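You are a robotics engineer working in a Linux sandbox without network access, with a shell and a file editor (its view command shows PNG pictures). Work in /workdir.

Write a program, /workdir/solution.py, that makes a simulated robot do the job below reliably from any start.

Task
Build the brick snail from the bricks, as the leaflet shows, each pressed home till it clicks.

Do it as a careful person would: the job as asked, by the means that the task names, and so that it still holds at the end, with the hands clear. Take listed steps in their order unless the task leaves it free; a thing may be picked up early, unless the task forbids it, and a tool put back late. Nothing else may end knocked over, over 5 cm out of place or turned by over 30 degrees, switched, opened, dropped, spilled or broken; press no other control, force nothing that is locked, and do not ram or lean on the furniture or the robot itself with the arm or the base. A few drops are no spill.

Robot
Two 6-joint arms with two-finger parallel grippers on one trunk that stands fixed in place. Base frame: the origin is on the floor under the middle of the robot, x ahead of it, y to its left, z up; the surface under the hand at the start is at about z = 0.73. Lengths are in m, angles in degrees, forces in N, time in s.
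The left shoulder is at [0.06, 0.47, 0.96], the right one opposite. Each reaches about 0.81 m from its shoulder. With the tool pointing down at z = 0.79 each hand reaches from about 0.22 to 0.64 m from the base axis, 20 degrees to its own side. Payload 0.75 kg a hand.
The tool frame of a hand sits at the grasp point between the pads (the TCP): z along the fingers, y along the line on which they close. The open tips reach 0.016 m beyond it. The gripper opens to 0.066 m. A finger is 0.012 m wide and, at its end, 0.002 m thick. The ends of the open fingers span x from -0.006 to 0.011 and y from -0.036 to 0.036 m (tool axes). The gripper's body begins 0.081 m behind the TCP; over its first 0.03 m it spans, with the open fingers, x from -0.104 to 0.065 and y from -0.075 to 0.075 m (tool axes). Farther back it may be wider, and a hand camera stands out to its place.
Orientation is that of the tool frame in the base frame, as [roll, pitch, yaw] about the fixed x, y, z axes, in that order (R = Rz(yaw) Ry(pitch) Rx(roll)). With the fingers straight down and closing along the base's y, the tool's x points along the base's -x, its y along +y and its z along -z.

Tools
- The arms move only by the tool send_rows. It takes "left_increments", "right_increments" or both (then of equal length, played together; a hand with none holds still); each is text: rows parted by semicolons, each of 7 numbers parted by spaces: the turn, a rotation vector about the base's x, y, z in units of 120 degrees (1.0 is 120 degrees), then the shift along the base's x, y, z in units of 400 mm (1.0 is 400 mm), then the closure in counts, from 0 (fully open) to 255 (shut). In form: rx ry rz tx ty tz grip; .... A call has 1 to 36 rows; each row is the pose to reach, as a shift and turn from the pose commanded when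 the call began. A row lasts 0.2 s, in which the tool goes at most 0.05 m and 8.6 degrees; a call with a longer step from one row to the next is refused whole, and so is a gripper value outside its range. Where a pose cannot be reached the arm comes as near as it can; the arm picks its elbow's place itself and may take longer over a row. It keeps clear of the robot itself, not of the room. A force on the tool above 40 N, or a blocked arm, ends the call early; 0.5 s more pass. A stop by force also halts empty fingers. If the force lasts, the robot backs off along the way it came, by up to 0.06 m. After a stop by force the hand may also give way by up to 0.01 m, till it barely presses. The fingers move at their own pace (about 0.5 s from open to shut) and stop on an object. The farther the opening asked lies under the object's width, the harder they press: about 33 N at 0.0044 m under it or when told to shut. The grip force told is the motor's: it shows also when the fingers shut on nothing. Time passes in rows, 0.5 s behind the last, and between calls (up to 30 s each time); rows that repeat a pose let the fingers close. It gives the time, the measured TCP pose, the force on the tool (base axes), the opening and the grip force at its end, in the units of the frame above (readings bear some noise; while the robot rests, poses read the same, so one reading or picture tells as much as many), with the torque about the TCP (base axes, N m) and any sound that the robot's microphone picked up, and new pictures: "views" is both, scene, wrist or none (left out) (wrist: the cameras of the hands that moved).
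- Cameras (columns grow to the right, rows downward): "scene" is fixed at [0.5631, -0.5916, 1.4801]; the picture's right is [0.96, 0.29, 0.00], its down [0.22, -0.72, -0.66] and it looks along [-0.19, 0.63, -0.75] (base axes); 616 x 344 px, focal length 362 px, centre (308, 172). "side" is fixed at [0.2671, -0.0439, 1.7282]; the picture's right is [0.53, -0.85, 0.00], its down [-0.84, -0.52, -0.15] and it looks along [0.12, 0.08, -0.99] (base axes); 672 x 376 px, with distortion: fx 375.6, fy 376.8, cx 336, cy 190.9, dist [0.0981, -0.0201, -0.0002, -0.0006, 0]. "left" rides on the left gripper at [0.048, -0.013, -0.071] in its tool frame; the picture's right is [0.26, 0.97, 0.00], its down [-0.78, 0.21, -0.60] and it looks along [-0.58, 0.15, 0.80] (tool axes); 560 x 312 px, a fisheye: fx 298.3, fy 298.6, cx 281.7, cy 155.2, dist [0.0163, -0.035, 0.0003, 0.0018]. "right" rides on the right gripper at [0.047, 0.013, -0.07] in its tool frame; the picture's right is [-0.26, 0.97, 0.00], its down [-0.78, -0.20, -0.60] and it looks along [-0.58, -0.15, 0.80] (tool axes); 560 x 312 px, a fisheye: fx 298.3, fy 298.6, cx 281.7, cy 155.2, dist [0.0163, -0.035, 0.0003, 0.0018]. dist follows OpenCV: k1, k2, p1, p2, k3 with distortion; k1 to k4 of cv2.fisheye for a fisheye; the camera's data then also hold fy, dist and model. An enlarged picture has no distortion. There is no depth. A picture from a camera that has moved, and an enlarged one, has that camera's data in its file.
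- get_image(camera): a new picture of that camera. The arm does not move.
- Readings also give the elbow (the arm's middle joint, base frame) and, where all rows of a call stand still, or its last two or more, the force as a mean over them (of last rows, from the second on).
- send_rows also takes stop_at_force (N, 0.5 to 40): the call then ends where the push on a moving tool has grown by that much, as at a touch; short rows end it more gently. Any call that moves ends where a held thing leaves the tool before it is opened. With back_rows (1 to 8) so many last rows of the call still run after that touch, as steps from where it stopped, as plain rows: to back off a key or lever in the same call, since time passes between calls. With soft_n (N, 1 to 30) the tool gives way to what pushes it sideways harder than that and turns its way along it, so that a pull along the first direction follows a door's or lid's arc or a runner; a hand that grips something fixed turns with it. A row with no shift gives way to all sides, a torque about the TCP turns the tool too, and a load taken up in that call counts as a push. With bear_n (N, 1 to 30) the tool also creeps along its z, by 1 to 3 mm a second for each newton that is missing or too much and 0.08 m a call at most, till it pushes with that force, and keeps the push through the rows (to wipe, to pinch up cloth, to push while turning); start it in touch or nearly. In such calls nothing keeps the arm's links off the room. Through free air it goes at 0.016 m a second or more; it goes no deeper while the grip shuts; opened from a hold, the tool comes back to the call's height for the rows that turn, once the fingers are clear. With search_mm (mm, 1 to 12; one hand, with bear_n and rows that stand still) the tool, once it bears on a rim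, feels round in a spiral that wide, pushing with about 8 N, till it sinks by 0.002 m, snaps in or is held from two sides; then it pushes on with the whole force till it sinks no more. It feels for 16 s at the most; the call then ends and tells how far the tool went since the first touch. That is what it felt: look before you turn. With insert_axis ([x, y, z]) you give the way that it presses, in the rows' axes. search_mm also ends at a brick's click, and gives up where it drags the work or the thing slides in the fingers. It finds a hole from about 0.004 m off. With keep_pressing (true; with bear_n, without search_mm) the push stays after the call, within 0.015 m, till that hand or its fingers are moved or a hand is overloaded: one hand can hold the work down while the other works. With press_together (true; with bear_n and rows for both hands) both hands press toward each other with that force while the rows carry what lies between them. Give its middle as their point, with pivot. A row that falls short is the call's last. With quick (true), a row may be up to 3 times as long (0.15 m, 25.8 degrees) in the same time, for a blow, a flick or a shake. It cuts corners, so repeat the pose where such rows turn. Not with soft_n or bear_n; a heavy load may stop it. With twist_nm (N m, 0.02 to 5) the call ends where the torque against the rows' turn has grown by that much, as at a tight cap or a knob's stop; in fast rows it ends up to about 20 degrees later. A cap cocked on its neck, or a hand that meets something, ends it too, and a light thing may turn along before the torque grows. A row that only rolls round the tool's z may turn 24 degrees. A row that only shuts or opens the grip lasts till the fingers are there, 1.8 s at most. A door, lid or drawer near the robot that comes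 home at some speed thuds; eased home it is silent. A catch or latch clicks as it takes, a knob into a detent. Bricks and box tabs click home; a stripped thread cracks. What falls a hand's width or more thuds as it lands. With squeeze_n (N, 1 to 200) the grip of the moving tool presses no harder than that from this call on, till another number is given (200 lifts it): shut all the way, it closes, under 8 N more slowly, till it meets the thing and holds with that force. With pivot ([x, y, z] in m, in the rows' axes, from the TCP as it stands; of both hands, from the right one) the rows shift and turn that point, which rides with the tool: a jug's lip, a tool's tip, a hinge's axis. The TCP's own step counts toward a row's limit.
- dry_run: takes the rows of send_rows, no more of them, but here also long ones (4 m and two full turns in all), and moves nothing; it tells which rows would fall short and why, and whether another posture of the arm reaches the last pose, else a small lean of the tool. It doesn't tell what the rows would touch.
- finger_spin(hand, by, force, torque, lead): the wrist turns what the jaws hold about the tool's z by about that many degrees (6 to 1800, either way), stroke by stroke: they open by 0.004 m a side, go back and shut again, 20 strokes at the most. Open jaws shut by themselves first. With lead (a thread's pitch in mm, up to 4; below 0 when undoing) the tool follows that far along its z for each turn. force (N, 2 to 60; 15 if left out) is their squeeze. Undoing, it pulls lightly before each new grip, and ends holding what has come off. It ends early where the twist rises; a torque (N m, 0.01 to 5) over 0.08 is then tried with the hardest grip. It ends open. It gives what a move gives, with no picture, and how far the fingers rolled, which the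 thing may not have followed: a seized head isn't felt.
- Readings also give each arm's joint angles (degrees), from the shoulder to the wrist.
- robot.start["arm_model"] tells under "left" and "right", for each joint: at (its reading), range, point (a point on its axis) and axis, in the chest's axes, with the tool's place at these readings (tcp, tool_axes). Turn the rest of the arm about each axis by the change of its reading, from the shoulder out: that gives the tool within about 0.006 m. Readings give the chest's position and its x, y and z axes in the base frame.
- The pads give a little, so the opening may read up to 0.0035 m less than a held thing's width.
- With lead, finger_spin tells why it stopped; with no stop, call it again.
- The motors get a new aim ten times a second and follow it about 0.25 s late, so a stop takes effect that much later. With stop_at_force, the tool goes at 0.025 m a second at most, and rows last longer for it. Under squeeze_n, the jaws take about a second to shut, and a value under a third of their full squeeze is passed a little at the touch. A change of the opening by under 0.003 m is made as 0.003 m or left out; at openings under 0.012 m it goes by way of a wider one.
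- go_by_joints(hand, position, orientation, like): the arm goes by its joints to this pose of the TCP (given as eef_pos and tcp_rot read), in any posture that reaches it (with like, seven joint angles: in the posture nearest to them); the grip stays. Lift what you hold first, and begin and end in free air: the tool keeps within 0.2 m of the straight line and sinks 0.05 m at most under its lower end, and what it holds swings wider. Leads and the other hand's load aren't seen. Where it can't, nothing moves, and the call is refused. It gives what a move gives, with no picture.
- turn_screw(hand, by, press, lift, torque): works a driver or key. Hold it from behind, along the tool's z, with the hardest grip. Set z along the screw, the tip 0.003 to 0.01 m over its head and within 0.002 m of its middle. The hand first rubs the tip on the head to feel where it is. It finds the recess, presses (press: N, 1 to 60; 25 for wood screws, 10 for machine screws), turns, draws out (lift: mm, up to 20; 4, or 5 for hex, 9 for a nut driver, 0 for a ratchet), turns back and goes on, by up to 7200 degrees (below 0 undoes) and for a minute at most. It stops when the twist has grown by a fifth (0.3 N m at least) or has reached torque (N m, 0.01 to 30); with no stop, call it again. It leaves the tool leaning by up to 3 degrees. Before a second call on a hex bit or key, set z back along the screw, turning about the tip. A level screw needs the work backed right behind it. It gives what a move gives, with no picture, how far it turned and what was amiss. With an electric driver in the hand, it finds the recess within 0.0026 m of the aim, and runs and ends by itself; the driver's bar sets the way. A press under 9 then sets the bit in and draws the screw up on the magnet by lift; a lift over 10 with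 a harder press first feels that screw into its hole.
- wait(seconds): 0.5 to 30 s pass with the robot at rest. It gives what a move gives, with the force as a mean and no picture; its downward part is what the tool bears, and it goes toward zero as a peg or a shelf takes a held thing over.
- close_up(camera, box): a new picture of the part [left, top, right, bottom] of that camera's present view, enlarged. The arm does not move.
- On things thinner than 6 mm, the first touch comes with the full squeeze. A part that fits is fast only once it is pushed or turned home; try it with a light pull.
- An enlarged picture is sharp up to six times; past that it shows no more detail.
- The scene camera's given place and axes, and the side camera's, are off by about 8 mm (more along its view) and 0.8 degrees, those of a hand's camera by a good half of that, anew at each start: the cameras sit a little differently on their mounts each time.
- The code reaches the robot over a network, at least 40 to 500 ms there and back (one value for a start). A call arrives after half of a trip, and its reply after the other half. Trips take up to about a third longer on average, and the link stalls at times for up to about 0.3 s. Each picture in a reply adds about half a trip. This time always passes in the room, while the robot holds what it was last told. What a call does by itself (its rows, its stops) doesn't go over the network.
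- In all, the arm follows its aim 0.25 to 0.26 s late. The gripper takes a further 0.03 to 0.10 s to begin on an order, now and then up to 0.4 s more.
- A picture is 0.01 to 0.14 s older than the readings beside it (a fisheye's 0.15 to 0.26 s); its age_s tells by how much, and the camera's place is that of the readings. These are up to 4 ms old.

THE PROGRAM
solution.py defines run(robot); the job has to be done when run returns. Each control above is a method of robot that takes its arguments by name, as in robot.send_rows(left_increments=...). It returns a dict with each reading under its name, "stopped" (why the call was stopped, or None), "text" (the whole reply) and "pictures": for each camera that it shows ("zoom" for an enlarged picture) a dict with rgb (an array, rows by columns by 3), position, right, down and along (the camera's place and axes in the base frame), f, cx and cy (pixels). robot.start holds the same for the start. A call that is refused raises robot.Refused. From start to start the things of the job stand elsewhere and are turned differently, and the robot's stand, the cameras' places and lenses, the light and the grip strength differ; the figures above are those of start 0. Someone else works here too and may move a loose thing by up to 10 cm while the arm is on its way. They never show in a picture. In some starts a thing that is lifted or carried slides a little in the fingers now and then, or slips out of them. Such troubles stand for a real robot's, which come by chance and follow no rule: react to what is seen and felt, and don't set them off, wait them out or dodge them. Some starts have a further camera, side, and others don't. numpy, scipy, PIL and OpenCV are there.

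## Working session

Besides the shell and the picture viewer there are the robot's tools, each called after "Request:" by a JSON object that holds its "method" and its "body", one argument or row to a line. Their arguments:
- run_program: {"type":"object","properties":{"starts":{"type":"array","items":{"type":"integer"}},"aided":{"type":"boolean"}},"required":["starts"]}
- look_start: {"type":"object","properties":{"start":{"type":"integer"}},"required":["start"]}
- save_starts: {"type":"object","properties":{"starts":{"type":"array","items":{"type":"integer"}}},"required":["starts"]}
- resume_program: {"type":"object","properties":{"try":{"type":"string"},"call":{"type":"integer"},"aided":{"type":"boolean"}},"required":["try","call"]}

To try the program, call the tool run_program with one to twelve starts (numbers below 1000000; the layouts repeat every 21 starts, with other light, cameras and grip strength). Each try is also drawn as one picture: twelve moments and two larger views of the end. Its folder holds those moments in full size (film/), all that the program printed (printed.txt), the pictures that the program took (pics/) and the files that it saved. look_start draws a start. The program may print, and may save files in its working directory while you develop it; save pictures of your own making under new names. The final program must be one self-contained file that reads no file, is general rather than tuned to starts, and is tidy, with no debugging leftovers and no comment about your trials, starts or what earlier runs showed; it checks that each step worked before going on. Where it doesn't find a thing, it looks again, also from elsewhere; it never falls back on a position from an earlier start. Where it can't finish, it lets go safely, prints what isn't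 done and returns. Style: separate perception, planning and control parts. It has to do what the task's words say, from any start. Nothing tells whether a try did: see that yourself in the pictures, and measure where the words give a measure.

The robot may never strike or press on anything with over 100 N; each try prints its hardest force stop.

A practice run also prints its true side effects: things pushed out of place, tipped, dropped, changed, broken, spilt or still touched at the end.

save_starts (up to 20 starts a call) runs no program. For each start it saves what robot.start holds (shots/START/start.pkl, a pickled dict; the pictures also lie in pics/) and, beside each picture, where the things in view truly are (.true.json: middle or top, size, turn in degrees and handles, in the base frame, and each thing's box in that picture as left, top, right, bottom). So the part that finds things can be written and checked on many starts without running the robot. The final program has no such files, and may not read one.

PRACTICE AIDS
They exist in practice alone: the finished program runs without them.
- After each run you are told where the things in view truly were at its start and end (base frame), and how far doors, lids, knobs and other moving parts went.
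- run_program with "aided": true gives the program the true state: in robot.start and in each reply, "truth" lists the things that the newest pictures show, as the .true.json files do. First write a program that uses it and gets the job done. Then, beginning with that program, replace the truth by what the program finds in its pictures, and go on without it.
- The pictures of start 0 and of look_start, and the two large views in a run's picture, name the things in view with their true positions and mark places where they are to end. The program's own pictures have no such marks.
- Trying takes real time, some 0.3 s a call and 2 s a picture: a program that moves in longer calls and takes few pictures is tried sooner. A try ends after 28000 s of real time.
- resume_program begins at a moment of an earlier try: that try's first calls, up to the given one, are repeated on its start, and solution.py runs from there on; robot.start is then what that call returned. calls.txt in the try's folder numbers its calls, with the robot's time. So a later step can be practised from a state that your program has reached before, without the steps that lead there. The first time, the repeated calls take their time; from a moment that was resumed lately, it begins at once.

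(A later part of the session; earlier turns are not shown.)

View /tmp/s0.png

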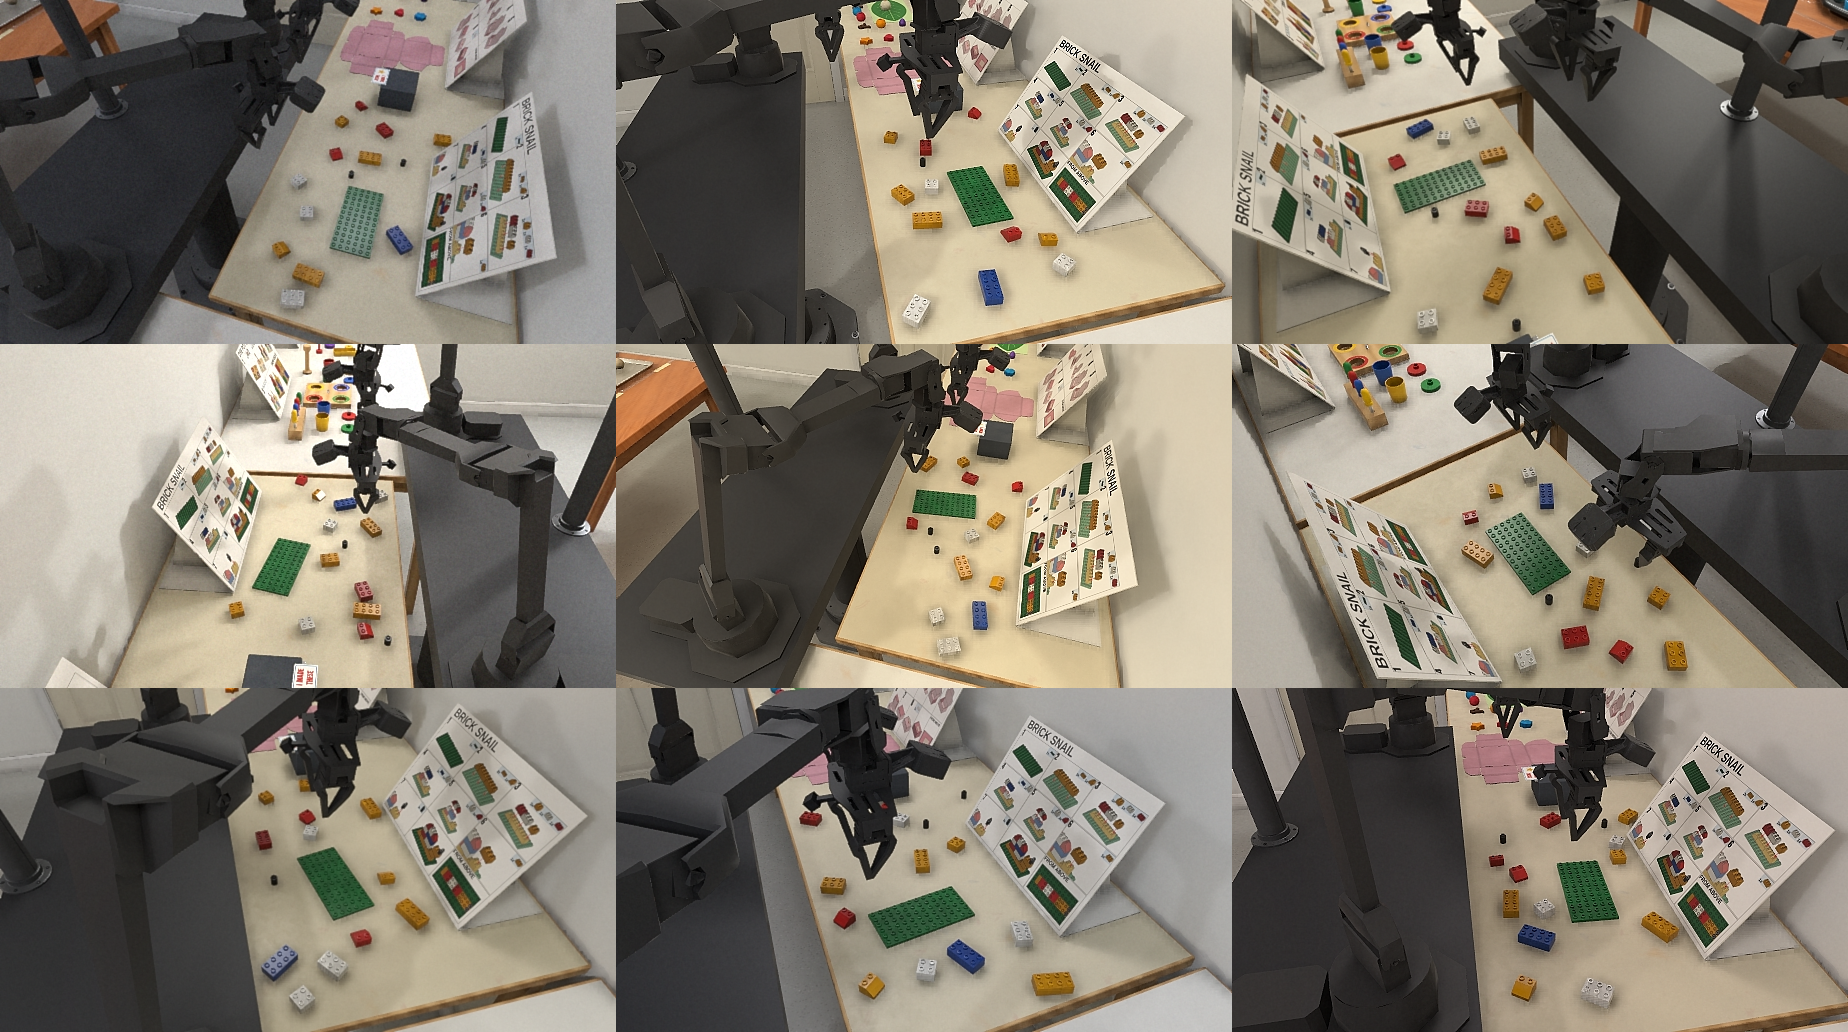

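```bash
cd /workdir; cat > solution.py <<'EOF'
import numpy as np, cv2, pickle
def run(robot):
    out=[]
    for y in range(20,260,50):
        for x in (340,420,490):
            r=robot.close_up(camera='scene',box=[x,y,x+102,y+57])
            out.append(r['pictures']['zoom'])
    pickle.dump(out,open('z.pkl','wb'))
EOF
```

```text
(no output)
```

Request:
{"method": "run_program", "body": {
  "starts": [7]
}}

```text
start 7: the program ran to its end; ended at 6 s after 15 calls; force stops 0; side effects: none; picture: runs/003_start7/film.png
truly, at the start (base frame, m): green base plate middle [0.46, 0.011, 0.735], turned -174.0 degrees; yellow two-by-two sloped brick middle [0.319, -0.123, 0.742], turned -53.0 degrees; yellow two-by-four brick middle [0.521, 0.167, 0.742], turned 74.0 degrees; yellow two-by-four brick middle [0.606, -0.231, 0.742], turned 164.0 degrees; red two-by-three brick middle [0.32, 0.434, 0.742], turned 143.0 degrees; white two-by-three brick middle [0.616, -0.111, 0.742], turned -106.0 degrees; yellow two-by-two brick middle [0.619, 0.196, 0.742], turned 118.0 degrees; white two-by-two brick middle [0.533, 0.343, 0.742], turned 133.0 degrees; blue two-by-four brick middle [0.494, -0.122, 0.742], turned -67.0 degrees; red two-by-two sloped brick middle [0.314, 0.052, 0.742], turned -151.0 degrees; white two-by-two brick middle [0.418, -0.125, 0.742], turned 149.0 degrees; red two-by-two sloped brick middle [0.516, 0.407, 0.742], turned -41.0 degrees; yellow two-by-three brick middle [0.316, 0.155, 0.742], turned -27.0 degrees; black round brick middle [0.737, 0.402, 0.742], turned 57.0 degrees; black round brick middle [0.585, 0.303, 0.742], turned 52.0 degrees; sticker middle [0.481, 0.525, 0.805], turned -90.0 degrees
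truly, at the end (base frame, m): green base plate middle [0.46, 0.011, 0.735], turned -174.0 degrees; yellow two-by-two sloped brick middle [0.319, -0.123, 0.742], turned -53.0 degrees; yellow two-by-four brick middle [0.521, 0.167, 0.742], turned 74.0 degrees; yellow two-by-four brick middle [0.606, -0.231, 0.742], turned 164.0 degrees; red two-by-three brick middle [0.32, 0.434, 0.742], turned 143.0 degrees; white two-by-three brick middle [0.616, -0.111, 0.742], turned -106.0 degrees; yellow two-by-two brick middle [0.619, 0.196, 0.742], turned 118.0 degrees; white two-by-two brick middle [0.533, 0.343, 0.742], turned 133.0 degrees; blue two-by-four brick middle [0.494, -0.122, 0.742], turned -67.0 degrees; red two-by-two sloped brick middle [0.314, 0.052, 0.742], turned -151.0 degrees; white two-by-two brick middle [0.418, -0.125, 0.742], turned 149.0 degrees; red two-by-two sloped brick middle [0.516, 0.407, 0.742], turned -41.0 degrees; yellow two-by-three brick middle [0.316, 0.155, 0.742], turned -27.0 degrees; black round brick middle [0.737, 0.402, 0.742], turned 57.0 degrees; black round brick middle [0.585, 0.303, 0.742], turned 52.0 degrees; sticker middle [0.481, 0.525, 0.805], turned -90.0 degrees
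```

```bash
cd /workdir; cat > /tmp/mos.py <<'EOF'
import pickle,cv2,numpy as np
Z=pickle.load(open('runs/003_start7/z.pkl','rb'))
P=pickle.load(open('shots/7/start.pkl','rb'))['pictures']['scene']
S=6
big=np.zeros((344*S,616*S,3),np.uint8)
for z in Z:
    k=P['f']*S/z['f']
    M=np.array([[k,0,P['cx']*S-k*z['cx']],[0,k,P['cy']*S-k*z['cy']]])
    w=cv2.warpAffine(z['rgb'],M,(616*S,344*S),flags=cv2.INTER_CUBIC)
    m=cv2.warpAffine(np.ones(z['rgb'].shape[:2],np.uint8),M,(616*S,344*S),flags=cv2.INTER_NEAREST)
    m=cv2.erode(m,np.ones((5,5)))
    big[m>0]=w[m>0]
src=np.float32([[1030-616,716-688],[1165-616,803-688],[1061-616,934-688],[965-616,831-688]])*S
W,H=2000,1500
dst=np.float32([[30,30],[W-30,30],[W-30,H-30],[30,H-30]])
o=cv2.warpPerspective(big,cv2.getPerspectiveTransform(src,dst),(W,H),flags=cv2.INTER_CUBIC)
o=np.clip(o*1.35,0,255).astype(np.uint8)
cv2.imwrite('/tmp/leaf.png',o[...,::-1])
EOF
python3 /tmp/mos.py
```

```text
(no output)
```

View /tmp/leaf.png

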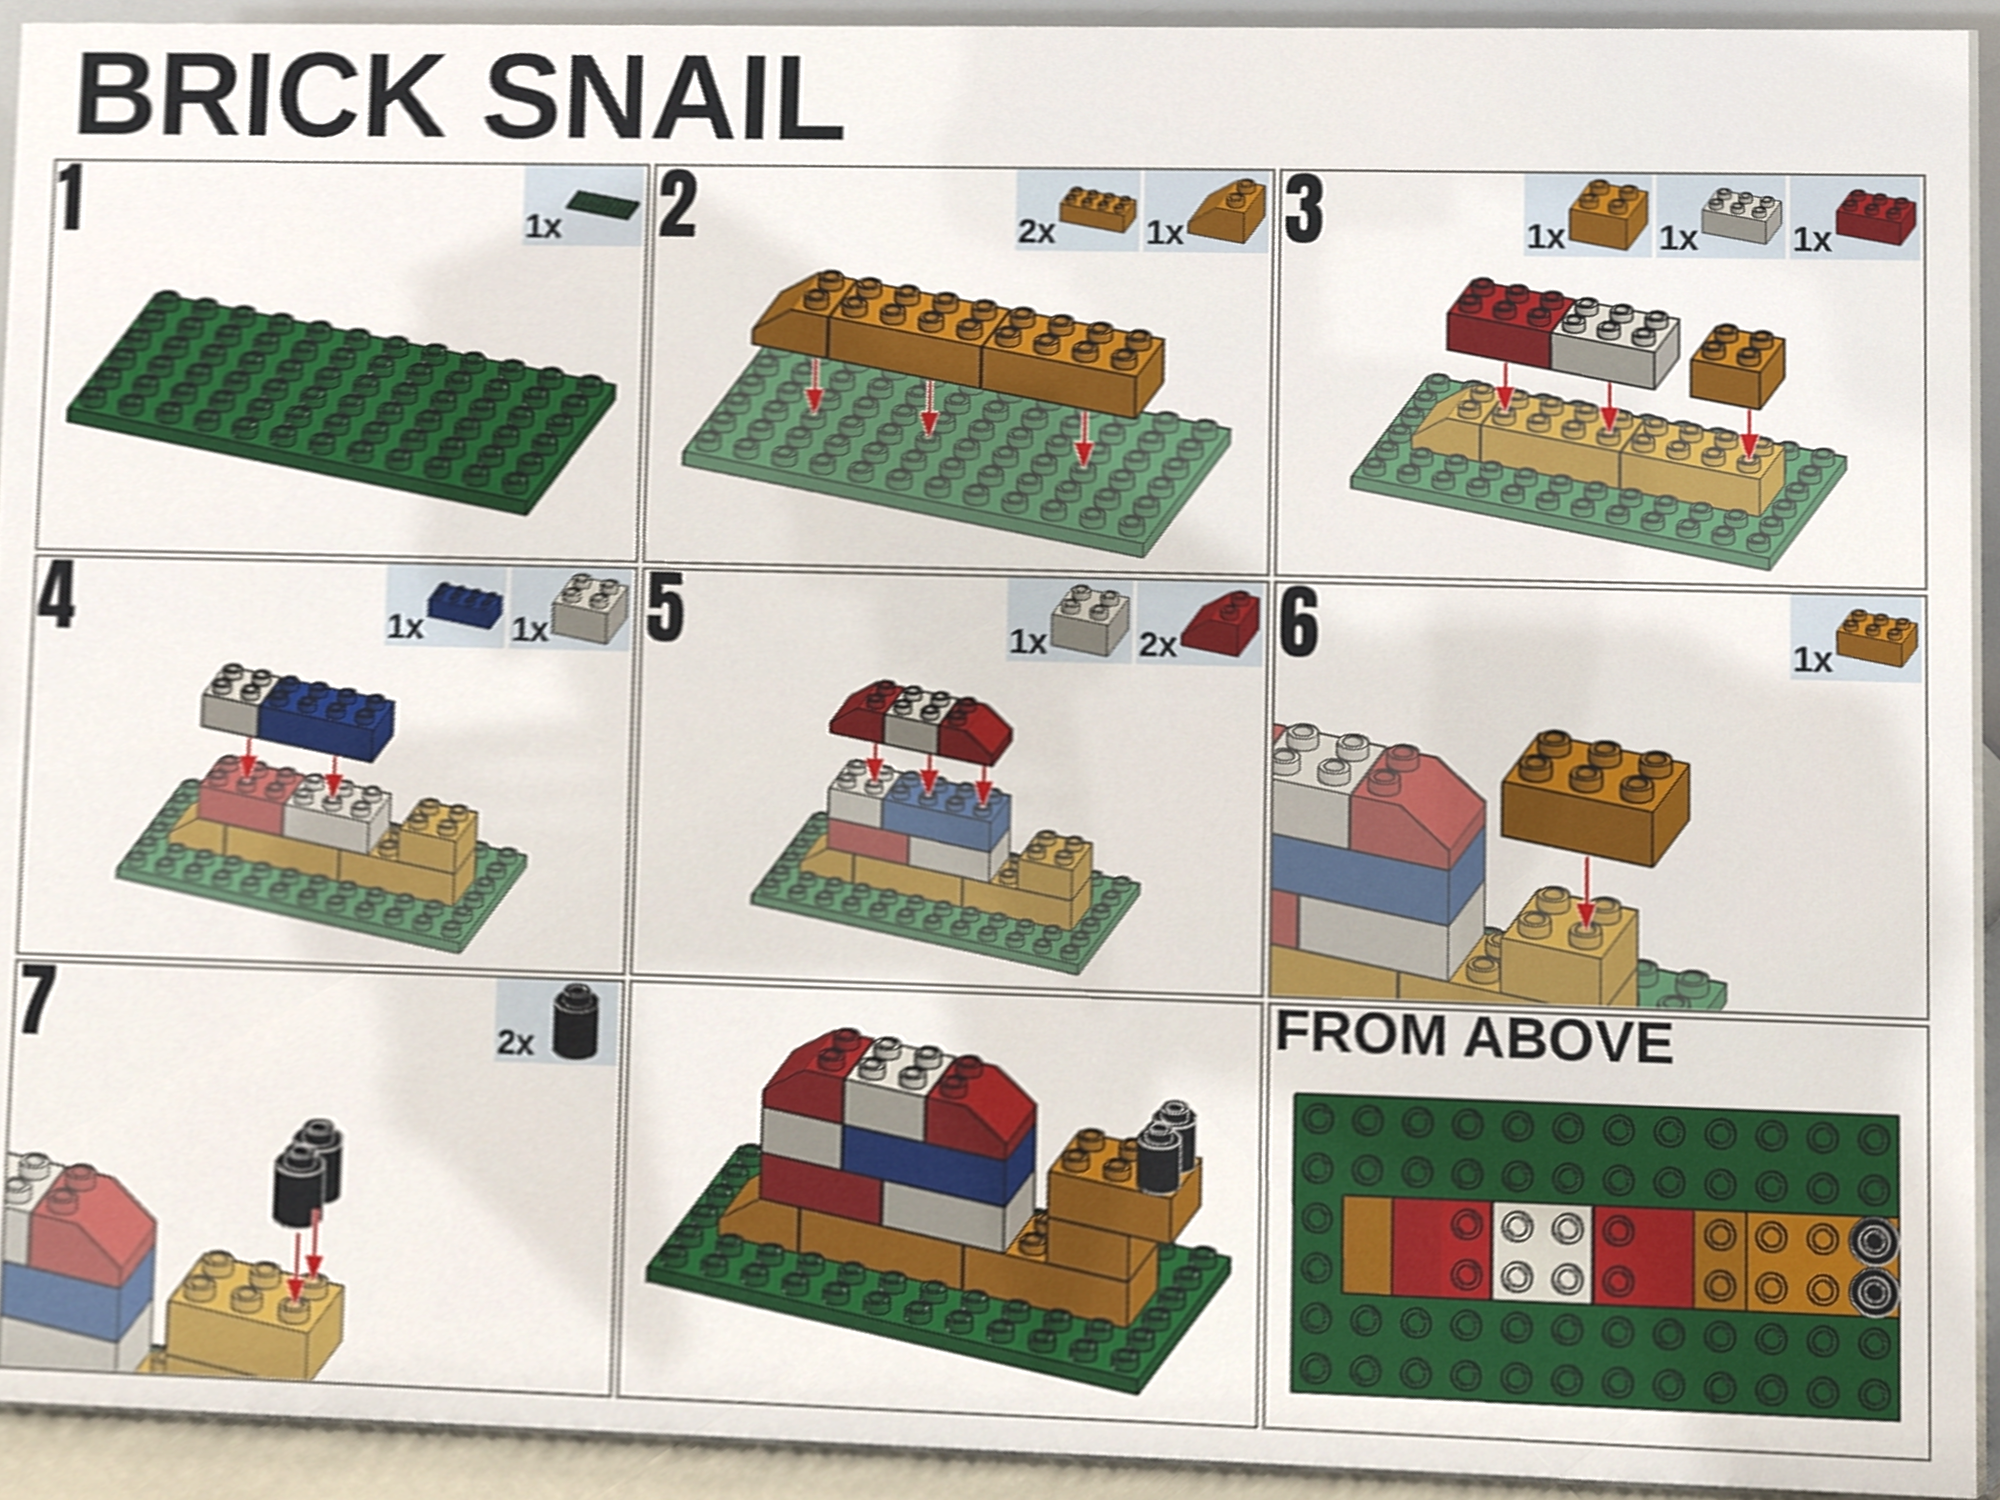

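```bash
mkdir -p /workdir/dev; cd /workdir
python3 - <<'EOF'
import json,glob,numpy as np
import cv2
img=np.full((1300,1700,3),255,np.uint8)
for s in range(20):
    th={}
    for f in glob.glob(f'shots/{s}/pics/*.true.json'):
        for x in json.load(open(f))['things']: th[(x['name'],tuple(x['centre']))]=x
    ox,oy=(s%4)*420+210,(s//4)*260+320
    P=lambda x,y:(int(ox-y*380),int(oy-x*380))
    ds=[]
    for sy in(0.47,-0.47):
        pts=np.array([P(0.06+0.59*np.cos(a),sy-np.sign(sy)*0.59*np.sin(a)) for a in np.linspace(0,1.2,30)])
        cv2.polylines(img,[pts],False,(200,200,200))
    for x in th.values():
        c=x['centre'];a=np.radians(x['yaw']);l,w=x['size'][:2]
        pts=np.array([P(c[0]+i*l/2*np.cos(a)-j*w/2*np.sin(a),c[1]+i*l/2*np.sin(a)+j*w/2*np.cos(a)) for i,j in[(1,1),(1,-1),(-1,-1),(-1,1)]])
        col={'green':(0,150,0),'yellow':(0,180,230),'red':(0,0,220),'white':(170,170,170),'blue':(220,0,0),'black':(0,0,0)}.get(x['name'].split()[0],(255,0,255))
        cv2.fillPoly(img,[pts],col)
        if 'brick' in x['name'] and 'leaf' not in x['name']: ds.append((min(np.hypot(c[0]-.06,c[1]-sy) for sy in(.47,-.47)),c[0],c[1]))
        if 'plate' in x['name']: pl=c
        if 'leaf' in x['name']: print(x)
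    cv2.putText(img,str(s),(ox-200,oy-280),0,0.7,(0,0,0))
    ds=np.array(ds)
    B=[np.array(x['centre'][:2]) for x in th.values() if 'brick' in x['name'] and 'leaf' not in x['name']]
    md=min(np.linalg.norm(a-b) for i,a in enumerate(B) for b in B[:i])
    print(s,'plate reach',[round(np.hypot(pl[0]-.06,pl[1]-sy),3) for sy in(.47,-.47)],'far',np.sort(ds[:,0])[-4:].round(2),'x',ds[:,1].min(),ds[:,1].max(),'y',ds[:,2].min(),ds[:,2].max(),'mind',round(md,3))
cv2.imwrite('/tmp/lay.png',img)
EOF
```

```text
0 plate reach [np.float64(0.725), np.float64(0.604)] far [0.6  0.64 0.67 0.68] x 0.35 0.704 y -0.324 0.343 mind 0.062
1 plate reach [np.float64(0.781), np.float64(0.615)] far [0.61 0.63 0.66 0.72] x 0.362 0.676 y -0.398 0.225 mind 0.067
{'name': 'brick snail leaflet', 'centre': [0.754, -0.163, 0.863], 'size': [0.42, 0.193, 0.265], 'yaw': -93.0, 'tilt': 0, 'foot_top_z': [0.73, 0.995], 'box': [14, 180, 254, 363]}
2 plate reach [np.float64(0.788), np.float64(0.532)] far [0.56 0.57 0.61 0.65] x 0.327 0.625 y -0.399 0.216 mind 0.078
3 plate reach [np.float64(0.595), np.float64(0.73)] far [0.52 0.53 0.55 0.59] x 0.26 0.612 y -0.285 0.317 mind 0.055
4 plate reach [np.float64(0.522), np.float64(0.612)] far [0.57 0.59 0.61 0.66] x 0.285 0.59 y -0.379 0.256 mind 0.06
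5 plate reach [np.float64(0.673), np.float64(0.549)] far [0.54 0.59 0.59 0.62] x 0.272 0.579 y -0.264 0.267 mind 0.08
6 plate reach [np.float64(0.616), np.float64(0.524)] far [0.48 0.53 0.57 0.59] x 0.228 0.544 y -0.311 0.368 mind 0.062
7 plate reach [np.float64(0.609), np.float64(0.626)] far [0.6  0.62 0.66 0.68] x 0.314 0.737 y -0.231 0.434 mind 0.066
8 plate reach [np.float64(0.728), np.float64(0.478)] far [0.62 0.62 0.66 0.67] x 0.246 0.614 y -0.43 0.122 mind 0.059
9 plate reach [np.float64(0.61), np.float64(0.666)] far [0.54 0.59 0.59 0.6 ] x 0.316 0.625 y -0.332 0.348 mind 0.067
10 plate reach [np.float64(0.622), np.float64(0.496)] far [0.55 0.59 0.6  0.65] x 0.284 0.544 y -0.292 0.321 mind 0.058
11 plate reach [np.float64(0.576), np.float64(0.671)] far [0.5  0.53 0.55 0.55] x 0.21 0.55 y -0.196 0.332 mind 0.056
12 plate reach [np.float64(0.499), np.float64(0.669)] far [0.56 0.59 0.63 0.64] x 0.264 0.647 y -0.273 0.355 mind 0.064
13 plate reach [np.float64(0.702), np.float64(0.47)] far [0.58 0.6  0.6  0.66] x 0.264 0.56 y -0.434 0.247 mind 0.076
14 plate reach [np.float64(0.511), np.float64(0.686)] far [0.61 0.62 0.65 0.69] x 0.268 0.592 y -0.251 0.281 mind 0.069
15 plate reach [np.float64(0.6), np.float64(0.605)] far [0.53 0.54 0.57 0.63] x 0.253 0.538 y -0.249 0.383 mind 0.056
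16 plate reach [np.float64(0.776), np.float64(0.64)] far [0.59 0.6  0.62 0.64] x 0.31 0.667 y -0.376 0.185 mind 0.047
17 plate reach [np.float64(0.725), np.float64(0.545)] far [0.54 0.57 0.6  0.67] x 0.248 0.568 y -0.294 0.239 mind 0.063
18 plate reach [np.float64(0.74), np.float64(0.596)] far [0.56 0.57 0.63 0.69] x 0.313 0.612 y -0.29 0.331 mind 0.052
{'name': 'brick snail leaflet', 'centre': [0.67, -0.061, 0.863], 'size': [0.42, 0.193, 0.265], 'yaw': -92.0, 'tilt': 0, 'foot_top_z': [0.73, 0.995], 'box': [4, 143, 292, 379]}
19 plate reach [np.float64(0.716), np.float64(0.52)] far [0.49 0.49 0.52 0.63] x 0.212 0.502 y -0.38 0.232 mind 0.058
```

View /tmp/lay.png

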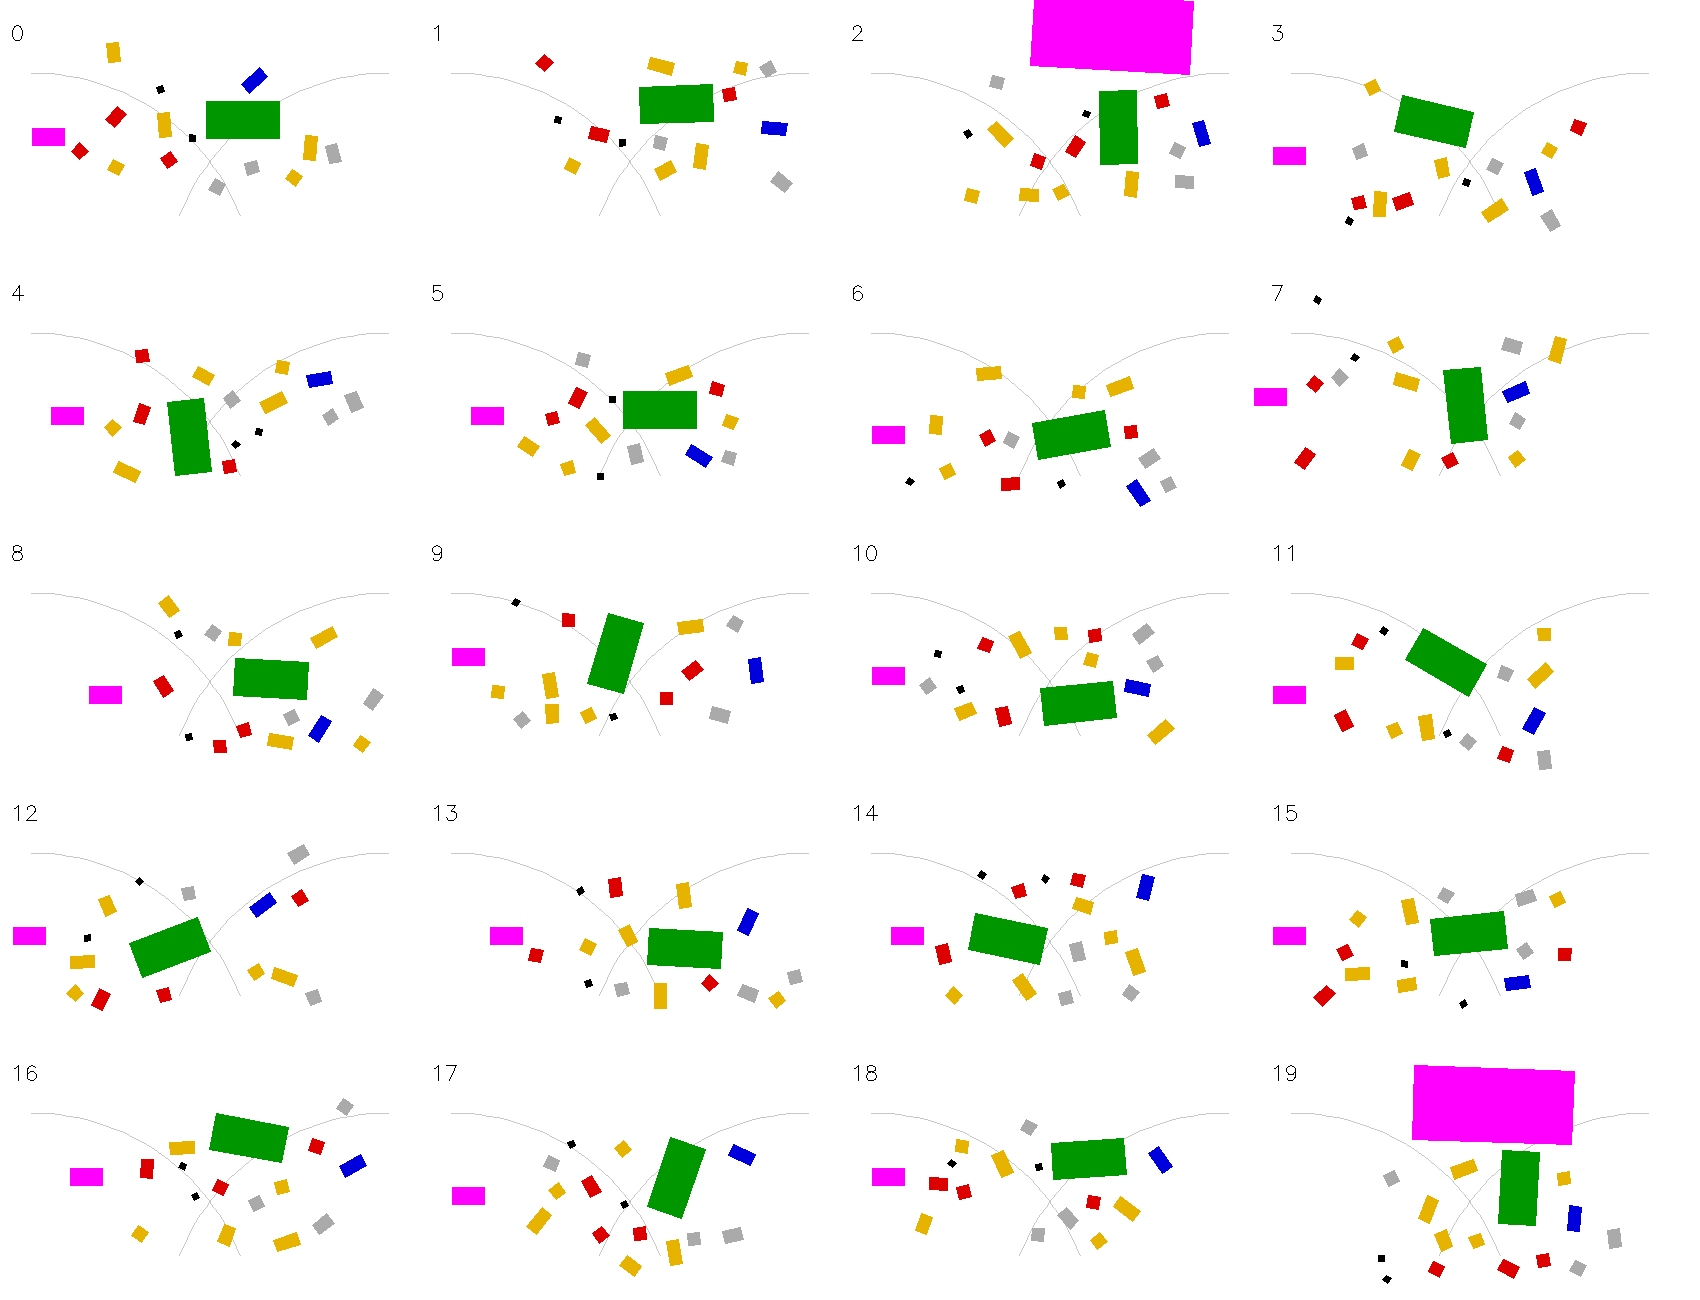

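```bash
cd /workdir; cat > dev/base0.py <<'EOF'
import numpy as np, cv2, pickle, time, os
from scipy.spatial.transform import Rotation as Rot
np.set_printoptions(precision=4,suppress=True,linewidth=200)
def down(yaw,tilt=0):
    return (Rot.from_euler('z',yaw,degrees=True)*Rot.from_euler('y',180-tilt,degrees=True))
class Arm:
    def __init__(s,robot,side):
        s.robot,s.side=robot,side; s.r=robot.start
        s.cp,s.cR=s.pose(); s.g=0
    def pose(s):
        return np.array(s.r[s.side+'_eef_pos']),Rot.from_euler('xyz',s.r[s.side+'_tcp_rot'],degrees=True)
    def cmd(s,p,R,g=None,step=0.04,hold=0,views='none',**k):
        if g is not None: s.g=g
        d=np.array(p)-s.cp; rv=(R*s.cR.inv()).as_rotvec(degrees=True)
        n=int(max(1,np.ceil(np.linalg.norm(d)/step),np.ceil(np.linalg.norm(rv)/8)))
        rows=[np.r_[rv/120*f,d/0.4*f] for f in list(np.arange(1,n+1)/n)+[1]*hold]
        t=';'.join(' '.join('%.6f'%v for v in r)+' %d'%s.g for r in rows)
        s.r=s.robot.send_rows(**{s.side+'_increments':t},views=views,**k)
        s.cp,s.cR=np.array(p,float),R
        return s.r
    def show(s,tag=''):
        p,R=s.pose()
        print(tag,'t',s.r['time'],'err',(p-s.cp)*1000,(R*s.cR.inv()).as_rotvec(degrees=True).round(2),'F',s.r[s.side+'_ft_force'],'q',s.r[s.side+'_joint angles'],'w',s.r[s.side+'_gripper_width'],s.r['stopped'])
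EOF
cat dev/base0.py > solution.py; cat >> solution.py <<'EOF'
def run(robot):
    print(os.getcwd(), os.path.exists('/workdir/dev/base0.py'), os.cpu_count())
    a=Arm(robot,'right'); log=[]
    pl=[t for t in robot.start['truth'] if 'plate' in t['name']][0]
    c=np.array(pl['centre'])
    for yaw in (87,-93,40,0):
        for z in (0.88,0.80):
            p=np.array([c[0],c[1],z])
            r=a.cmd(p,down(yaw),views='none');a.show('first')
            r=a.cmd(p,down(yaw),views='wrist');a.show('again')
            print(r['text']) if yaw==87 else 0
            log.append(r)
        a.cmd([c[0],c[1],0.88],down(yaw))
    a.cmd([c[0],c[1],0.82],down(87)); a.show()
    for ax in range(3):
        for sg in (1,-1):
            for i in range(10):
                p=a.cp.copy();p[ax]+=sg*0.001
                a.cmd(p,a.cR);a.show('ax%d %d'%(ax,sg))
    r=robot.close_up(camera='right',box=[140,78,420,234]);print(r['text']);log.append(r)
    r=robot.close_up(camera='right',box=[0,0,560,312]);print(r['text']);log.append(r)
    r=robot.close_up(camera='right',box=[0,0,200,112]);print(r['text']);log.append(r)
    print(r.keys(), {k:v for k,v in r['pictures']['zoom'].items() if k!='rgb'})
    r=robot.get_image(camera='right');print(r['text'],r.keys());log.append(r)
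    pickle.dump([dict(r) for r in log],open('log.pkl','wb'))
EOF
```

```text
(no output)
```

Request:
{"method": "run_program", "body": {
  "starts": [8],
  "aided": true
}}

```text
start 8: the program ran to its end; ended at 84 s after 85 calls; force stops 0; side effects: none; picture: runs/004_start8/film.png
truly, at the start (base frame, m): green base plate middle [0.424, -0.16, 0.735], turned -93.0 degrees; yellow two-by-two sloped brick middle [0.252, -0.399, 0.742], turned -126.0 degrees; yellow two-by-four brick middle [0.259, -0.186, 0.742], turned 82.0 degrees; yellow two-by-four brick middle [0.533, -0.301, 0.742], turned -61.0 degrees; red two-by-three brick middle [0.405, 0.122, 0.742], turned 34.0 degrees; white two-by-three brick middle [0.37, -0.43, 0.742], turned -36.0 degrees; yellow two-by-two brick middle [0.528, -0.066, 0.742], turned 86.0 degrees; white two-by-two brick middle [0.544, -0.009, 0.742], turned -36.0 degrees; blue two-by-four brick middle [0.293, -0.289, 0.742], turned 147.0 degrees; red two-by-two sloped brick middle [0.289, -0.09, 0.742], turned -73.0 degrees; white two-by-two brick middle [0.323, -0.214, 0.742], turned -65.0 degrees; red two-by-two sloped brick middle [0.246, -0.026, 0.742], turned 92.0 degrees; yellow two-by-three brick middle [0.614, 0.107, 0.742], turned 37.0 degrees; black round brick middle [0.272, 0.055, 0.742], turned -81.0 degrees; black round brick middle [0.541, 0.083, 0.742], turned -65.0 degrees; sticker middle [0.381, 0.275, 0.805], turned -90.0 degrees
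truly, at the end (base frame, m): green base plate middle [0.424, -0.16, 0.735], turned -93.0 degrees; yellow two-by-two sloped brick middle [0.252, -0.399, 0.742], turned -126.0 degrees; yellow two-by-four brick middle [0.259, -0.186, 0.742], turned 82.0 degrees; yellow two-by-four brick middle [0.533, -0.301, 0.742], turned -61.0 degrees; red two-by-three brick middle [0.405, 0.122, 0.742], turned 34.0 degrees; white two-by-three brick middle [0.37, -0.43, 0.742], turned -36.0 degrees; yellow two-by-two brick middle [0.528, -0.066, 0.742], turned 86.0 degrees; white two-by-two brick middle [0.544, -0.009, 0.742], turned -36.0 degrees; blue two-by-four brick middle [0.293, -0.289, 0.742], turned 147.0 degrees; red two-by-two sloped brick middle [0.289, -0.09, 0.742], turned -73.0 degrees; white two-by-two brick middle [0.323, -0.214, 0.742], turned -65.0 degrees; red two-by-two sloped brick middle [0.246, -0.026, 0.742], turned 92.0 degrees; yellow two-by-three brick middle [0.614, 0.107, 0.742], turned 37.0 degrees; black round brick middle [0.272, 0.055, 0.742], turned -81.0 degrees; black round brick middle [0.541, 0.083, 0.742], turned -65.0 degrees; brick snail leaflet middle [0.679, -0.18, 0.863], turned -90.0 degrees
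3.3  -3.2 -13.1] [-0.68  2.34  0.08] F [2.6, 2.9, -4.1] q [40.0, 36.0, 0.0, 85.2, 1.1, 61.1, -47.7] w 0.066 None
ax2 1 t 72.4 err [ -3.3  -3.1 -12.7] [-0.59  2.23  0.09] F [3.2, 3.2, -3.7] q [40.0, 35.8, 0.0, 85.2, 1.1, 61.2, -47.7] w 0.066 None
ax2 1 t 73.2 err [ -3.9  -3.7 -13.5] [-0.78  2.44  0.08] F [2.3, 2.7, -3.5] q [40.0, 35.8, 0.0, 85.2, 1.1, 61.4, -47.7] w 0.066 None
ax2 1 t 74.1 err [ -3.7  -3.4 -13. ] [-0.68  2.34  0.08] F [3.8, 3.0, -4.1] q [40.0, 35.7, 0.0, 85.1, 1.1, 61.5, -47.7] w 0.066 None
ax2 1 t 74.9 err [ -4.1  -3.7 -13.6] [-0.78  2.44  0.08] F [1.9, 1.2, -3.7] q [40.0, 35.6, 0.0, 85.1, 1.1, 61.6, -47.7] w 0.066 None
ax2 -1 t 75.8 err [ -3.9  -3.6 -12.5] [-0.68  2.44  0.08] F [1.9, 1.7, -2.3] q [40.0, 35.6, 0.0, 85.1, 1.1, 61.6, -47.7] w 0.066 None
ax2 -1 t 76.6 err [ -3.8  -3.5 -11.3] [-0.68  2.34  0.08] F [2.5, 2.1, -2.9] q [40.0, 35.6, 0.0, 85.1, 1.1, 61.6, -47.7] w 0.066 None
ax2 -1 t 77.5 err [ -3.7  -3.5 -10.1] [-0.68  2.34  0.08] F [1.3, 0.8, -1.5] q [40.0, 35.5, 0.0, 85.1, 1.1, 61.6, -47.7] w 0.066 None
ax2 -1 t 78.3 err [-3. -3. -9.] [-0.49  2.13  0.09] F [4.2, 3.8, -0.6] q [40.0, 35.5, 0.0, 85.1, 1.1, 61.4, -47.7] w 0.066 None
ax2 -1 t 79.2 err [-2.9 -3.  -7.9] [-0.49  2.13  0.09] F [2.0, 1.9, -1.3] q [40.0, 35.5, 0.0, 85.1, 1.1, 61.4, -47.7] w 0.066 None
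ax2 -1 t 80.0 err [-2.4 -2.4 -7. ] [-0.4   2.02  0.09] F [4.2, 3.5, -0.9] q [40.0, 35.5, 0.0, 85.1, 1.1, 61.2, -47.7] w 0.066 None
ax2 -1 t 80.9 err [-2.1 -2.1 -6. ] [-0.3   1.92  0.09] F [4.1, 3.4, -1.3] q [40.0, 35.5, 0.0, 85.2, 1.1, 61.0, -47.7] w 0.066 None
ax2 -1 t 81.7 err [-1.9 -1.9 -5. ] [-0.21  1.81  0.1 ] F [2.5, 1.9, -0.7] q [40.0, 35.5, 0.0, 85.2, 1.1, 60.9, -47.7] w 0.066 None
ax2 -1 t 82.6 err [-1.9 -2.  -4. ] [-0.21  1.81  0.1 ] F [2.9, 1.1, -0.2] q [40.0, 35.5, 0.0, 85.2, 1.1, 60.9, -47.7] w 0.066 None
ax2 -1 t 83.4 err [-1.4 -1.4 -2.8] [-0.12  1.61  0.1 ] F [2.0, 1.4, 1.2] q [40.0, 35.5, 0.0, 85.2, 1.1, 60.7, -47.7] w 0.066 None
1.81 times; it has an f, cx and cy of its own
0.54 times; it has an f, cx and cy of its own
1.27 times; it has an f, cx and cy of its own
dict_keys(['stopped', 'text', '1.27 times; it has an f, cx and cy of its own', 'truth', 'pictures']) {'position': array([ 0.409 , -0.2082,  0.8886]), 'right': array([-0.9516,  0.3064,  0.0252]), 'down': array([0.2617, 0.7644, 0.5892]), 'along': array([ 0.1612,  0.5673, -0.8076]), 'f': 378.8, 'cx': 666.9, 'cy': 491.7, 'age_s': 0.207}
taken dict_keys(['stopped', 'text', 'taken', 'truth', 'pictures'])
```

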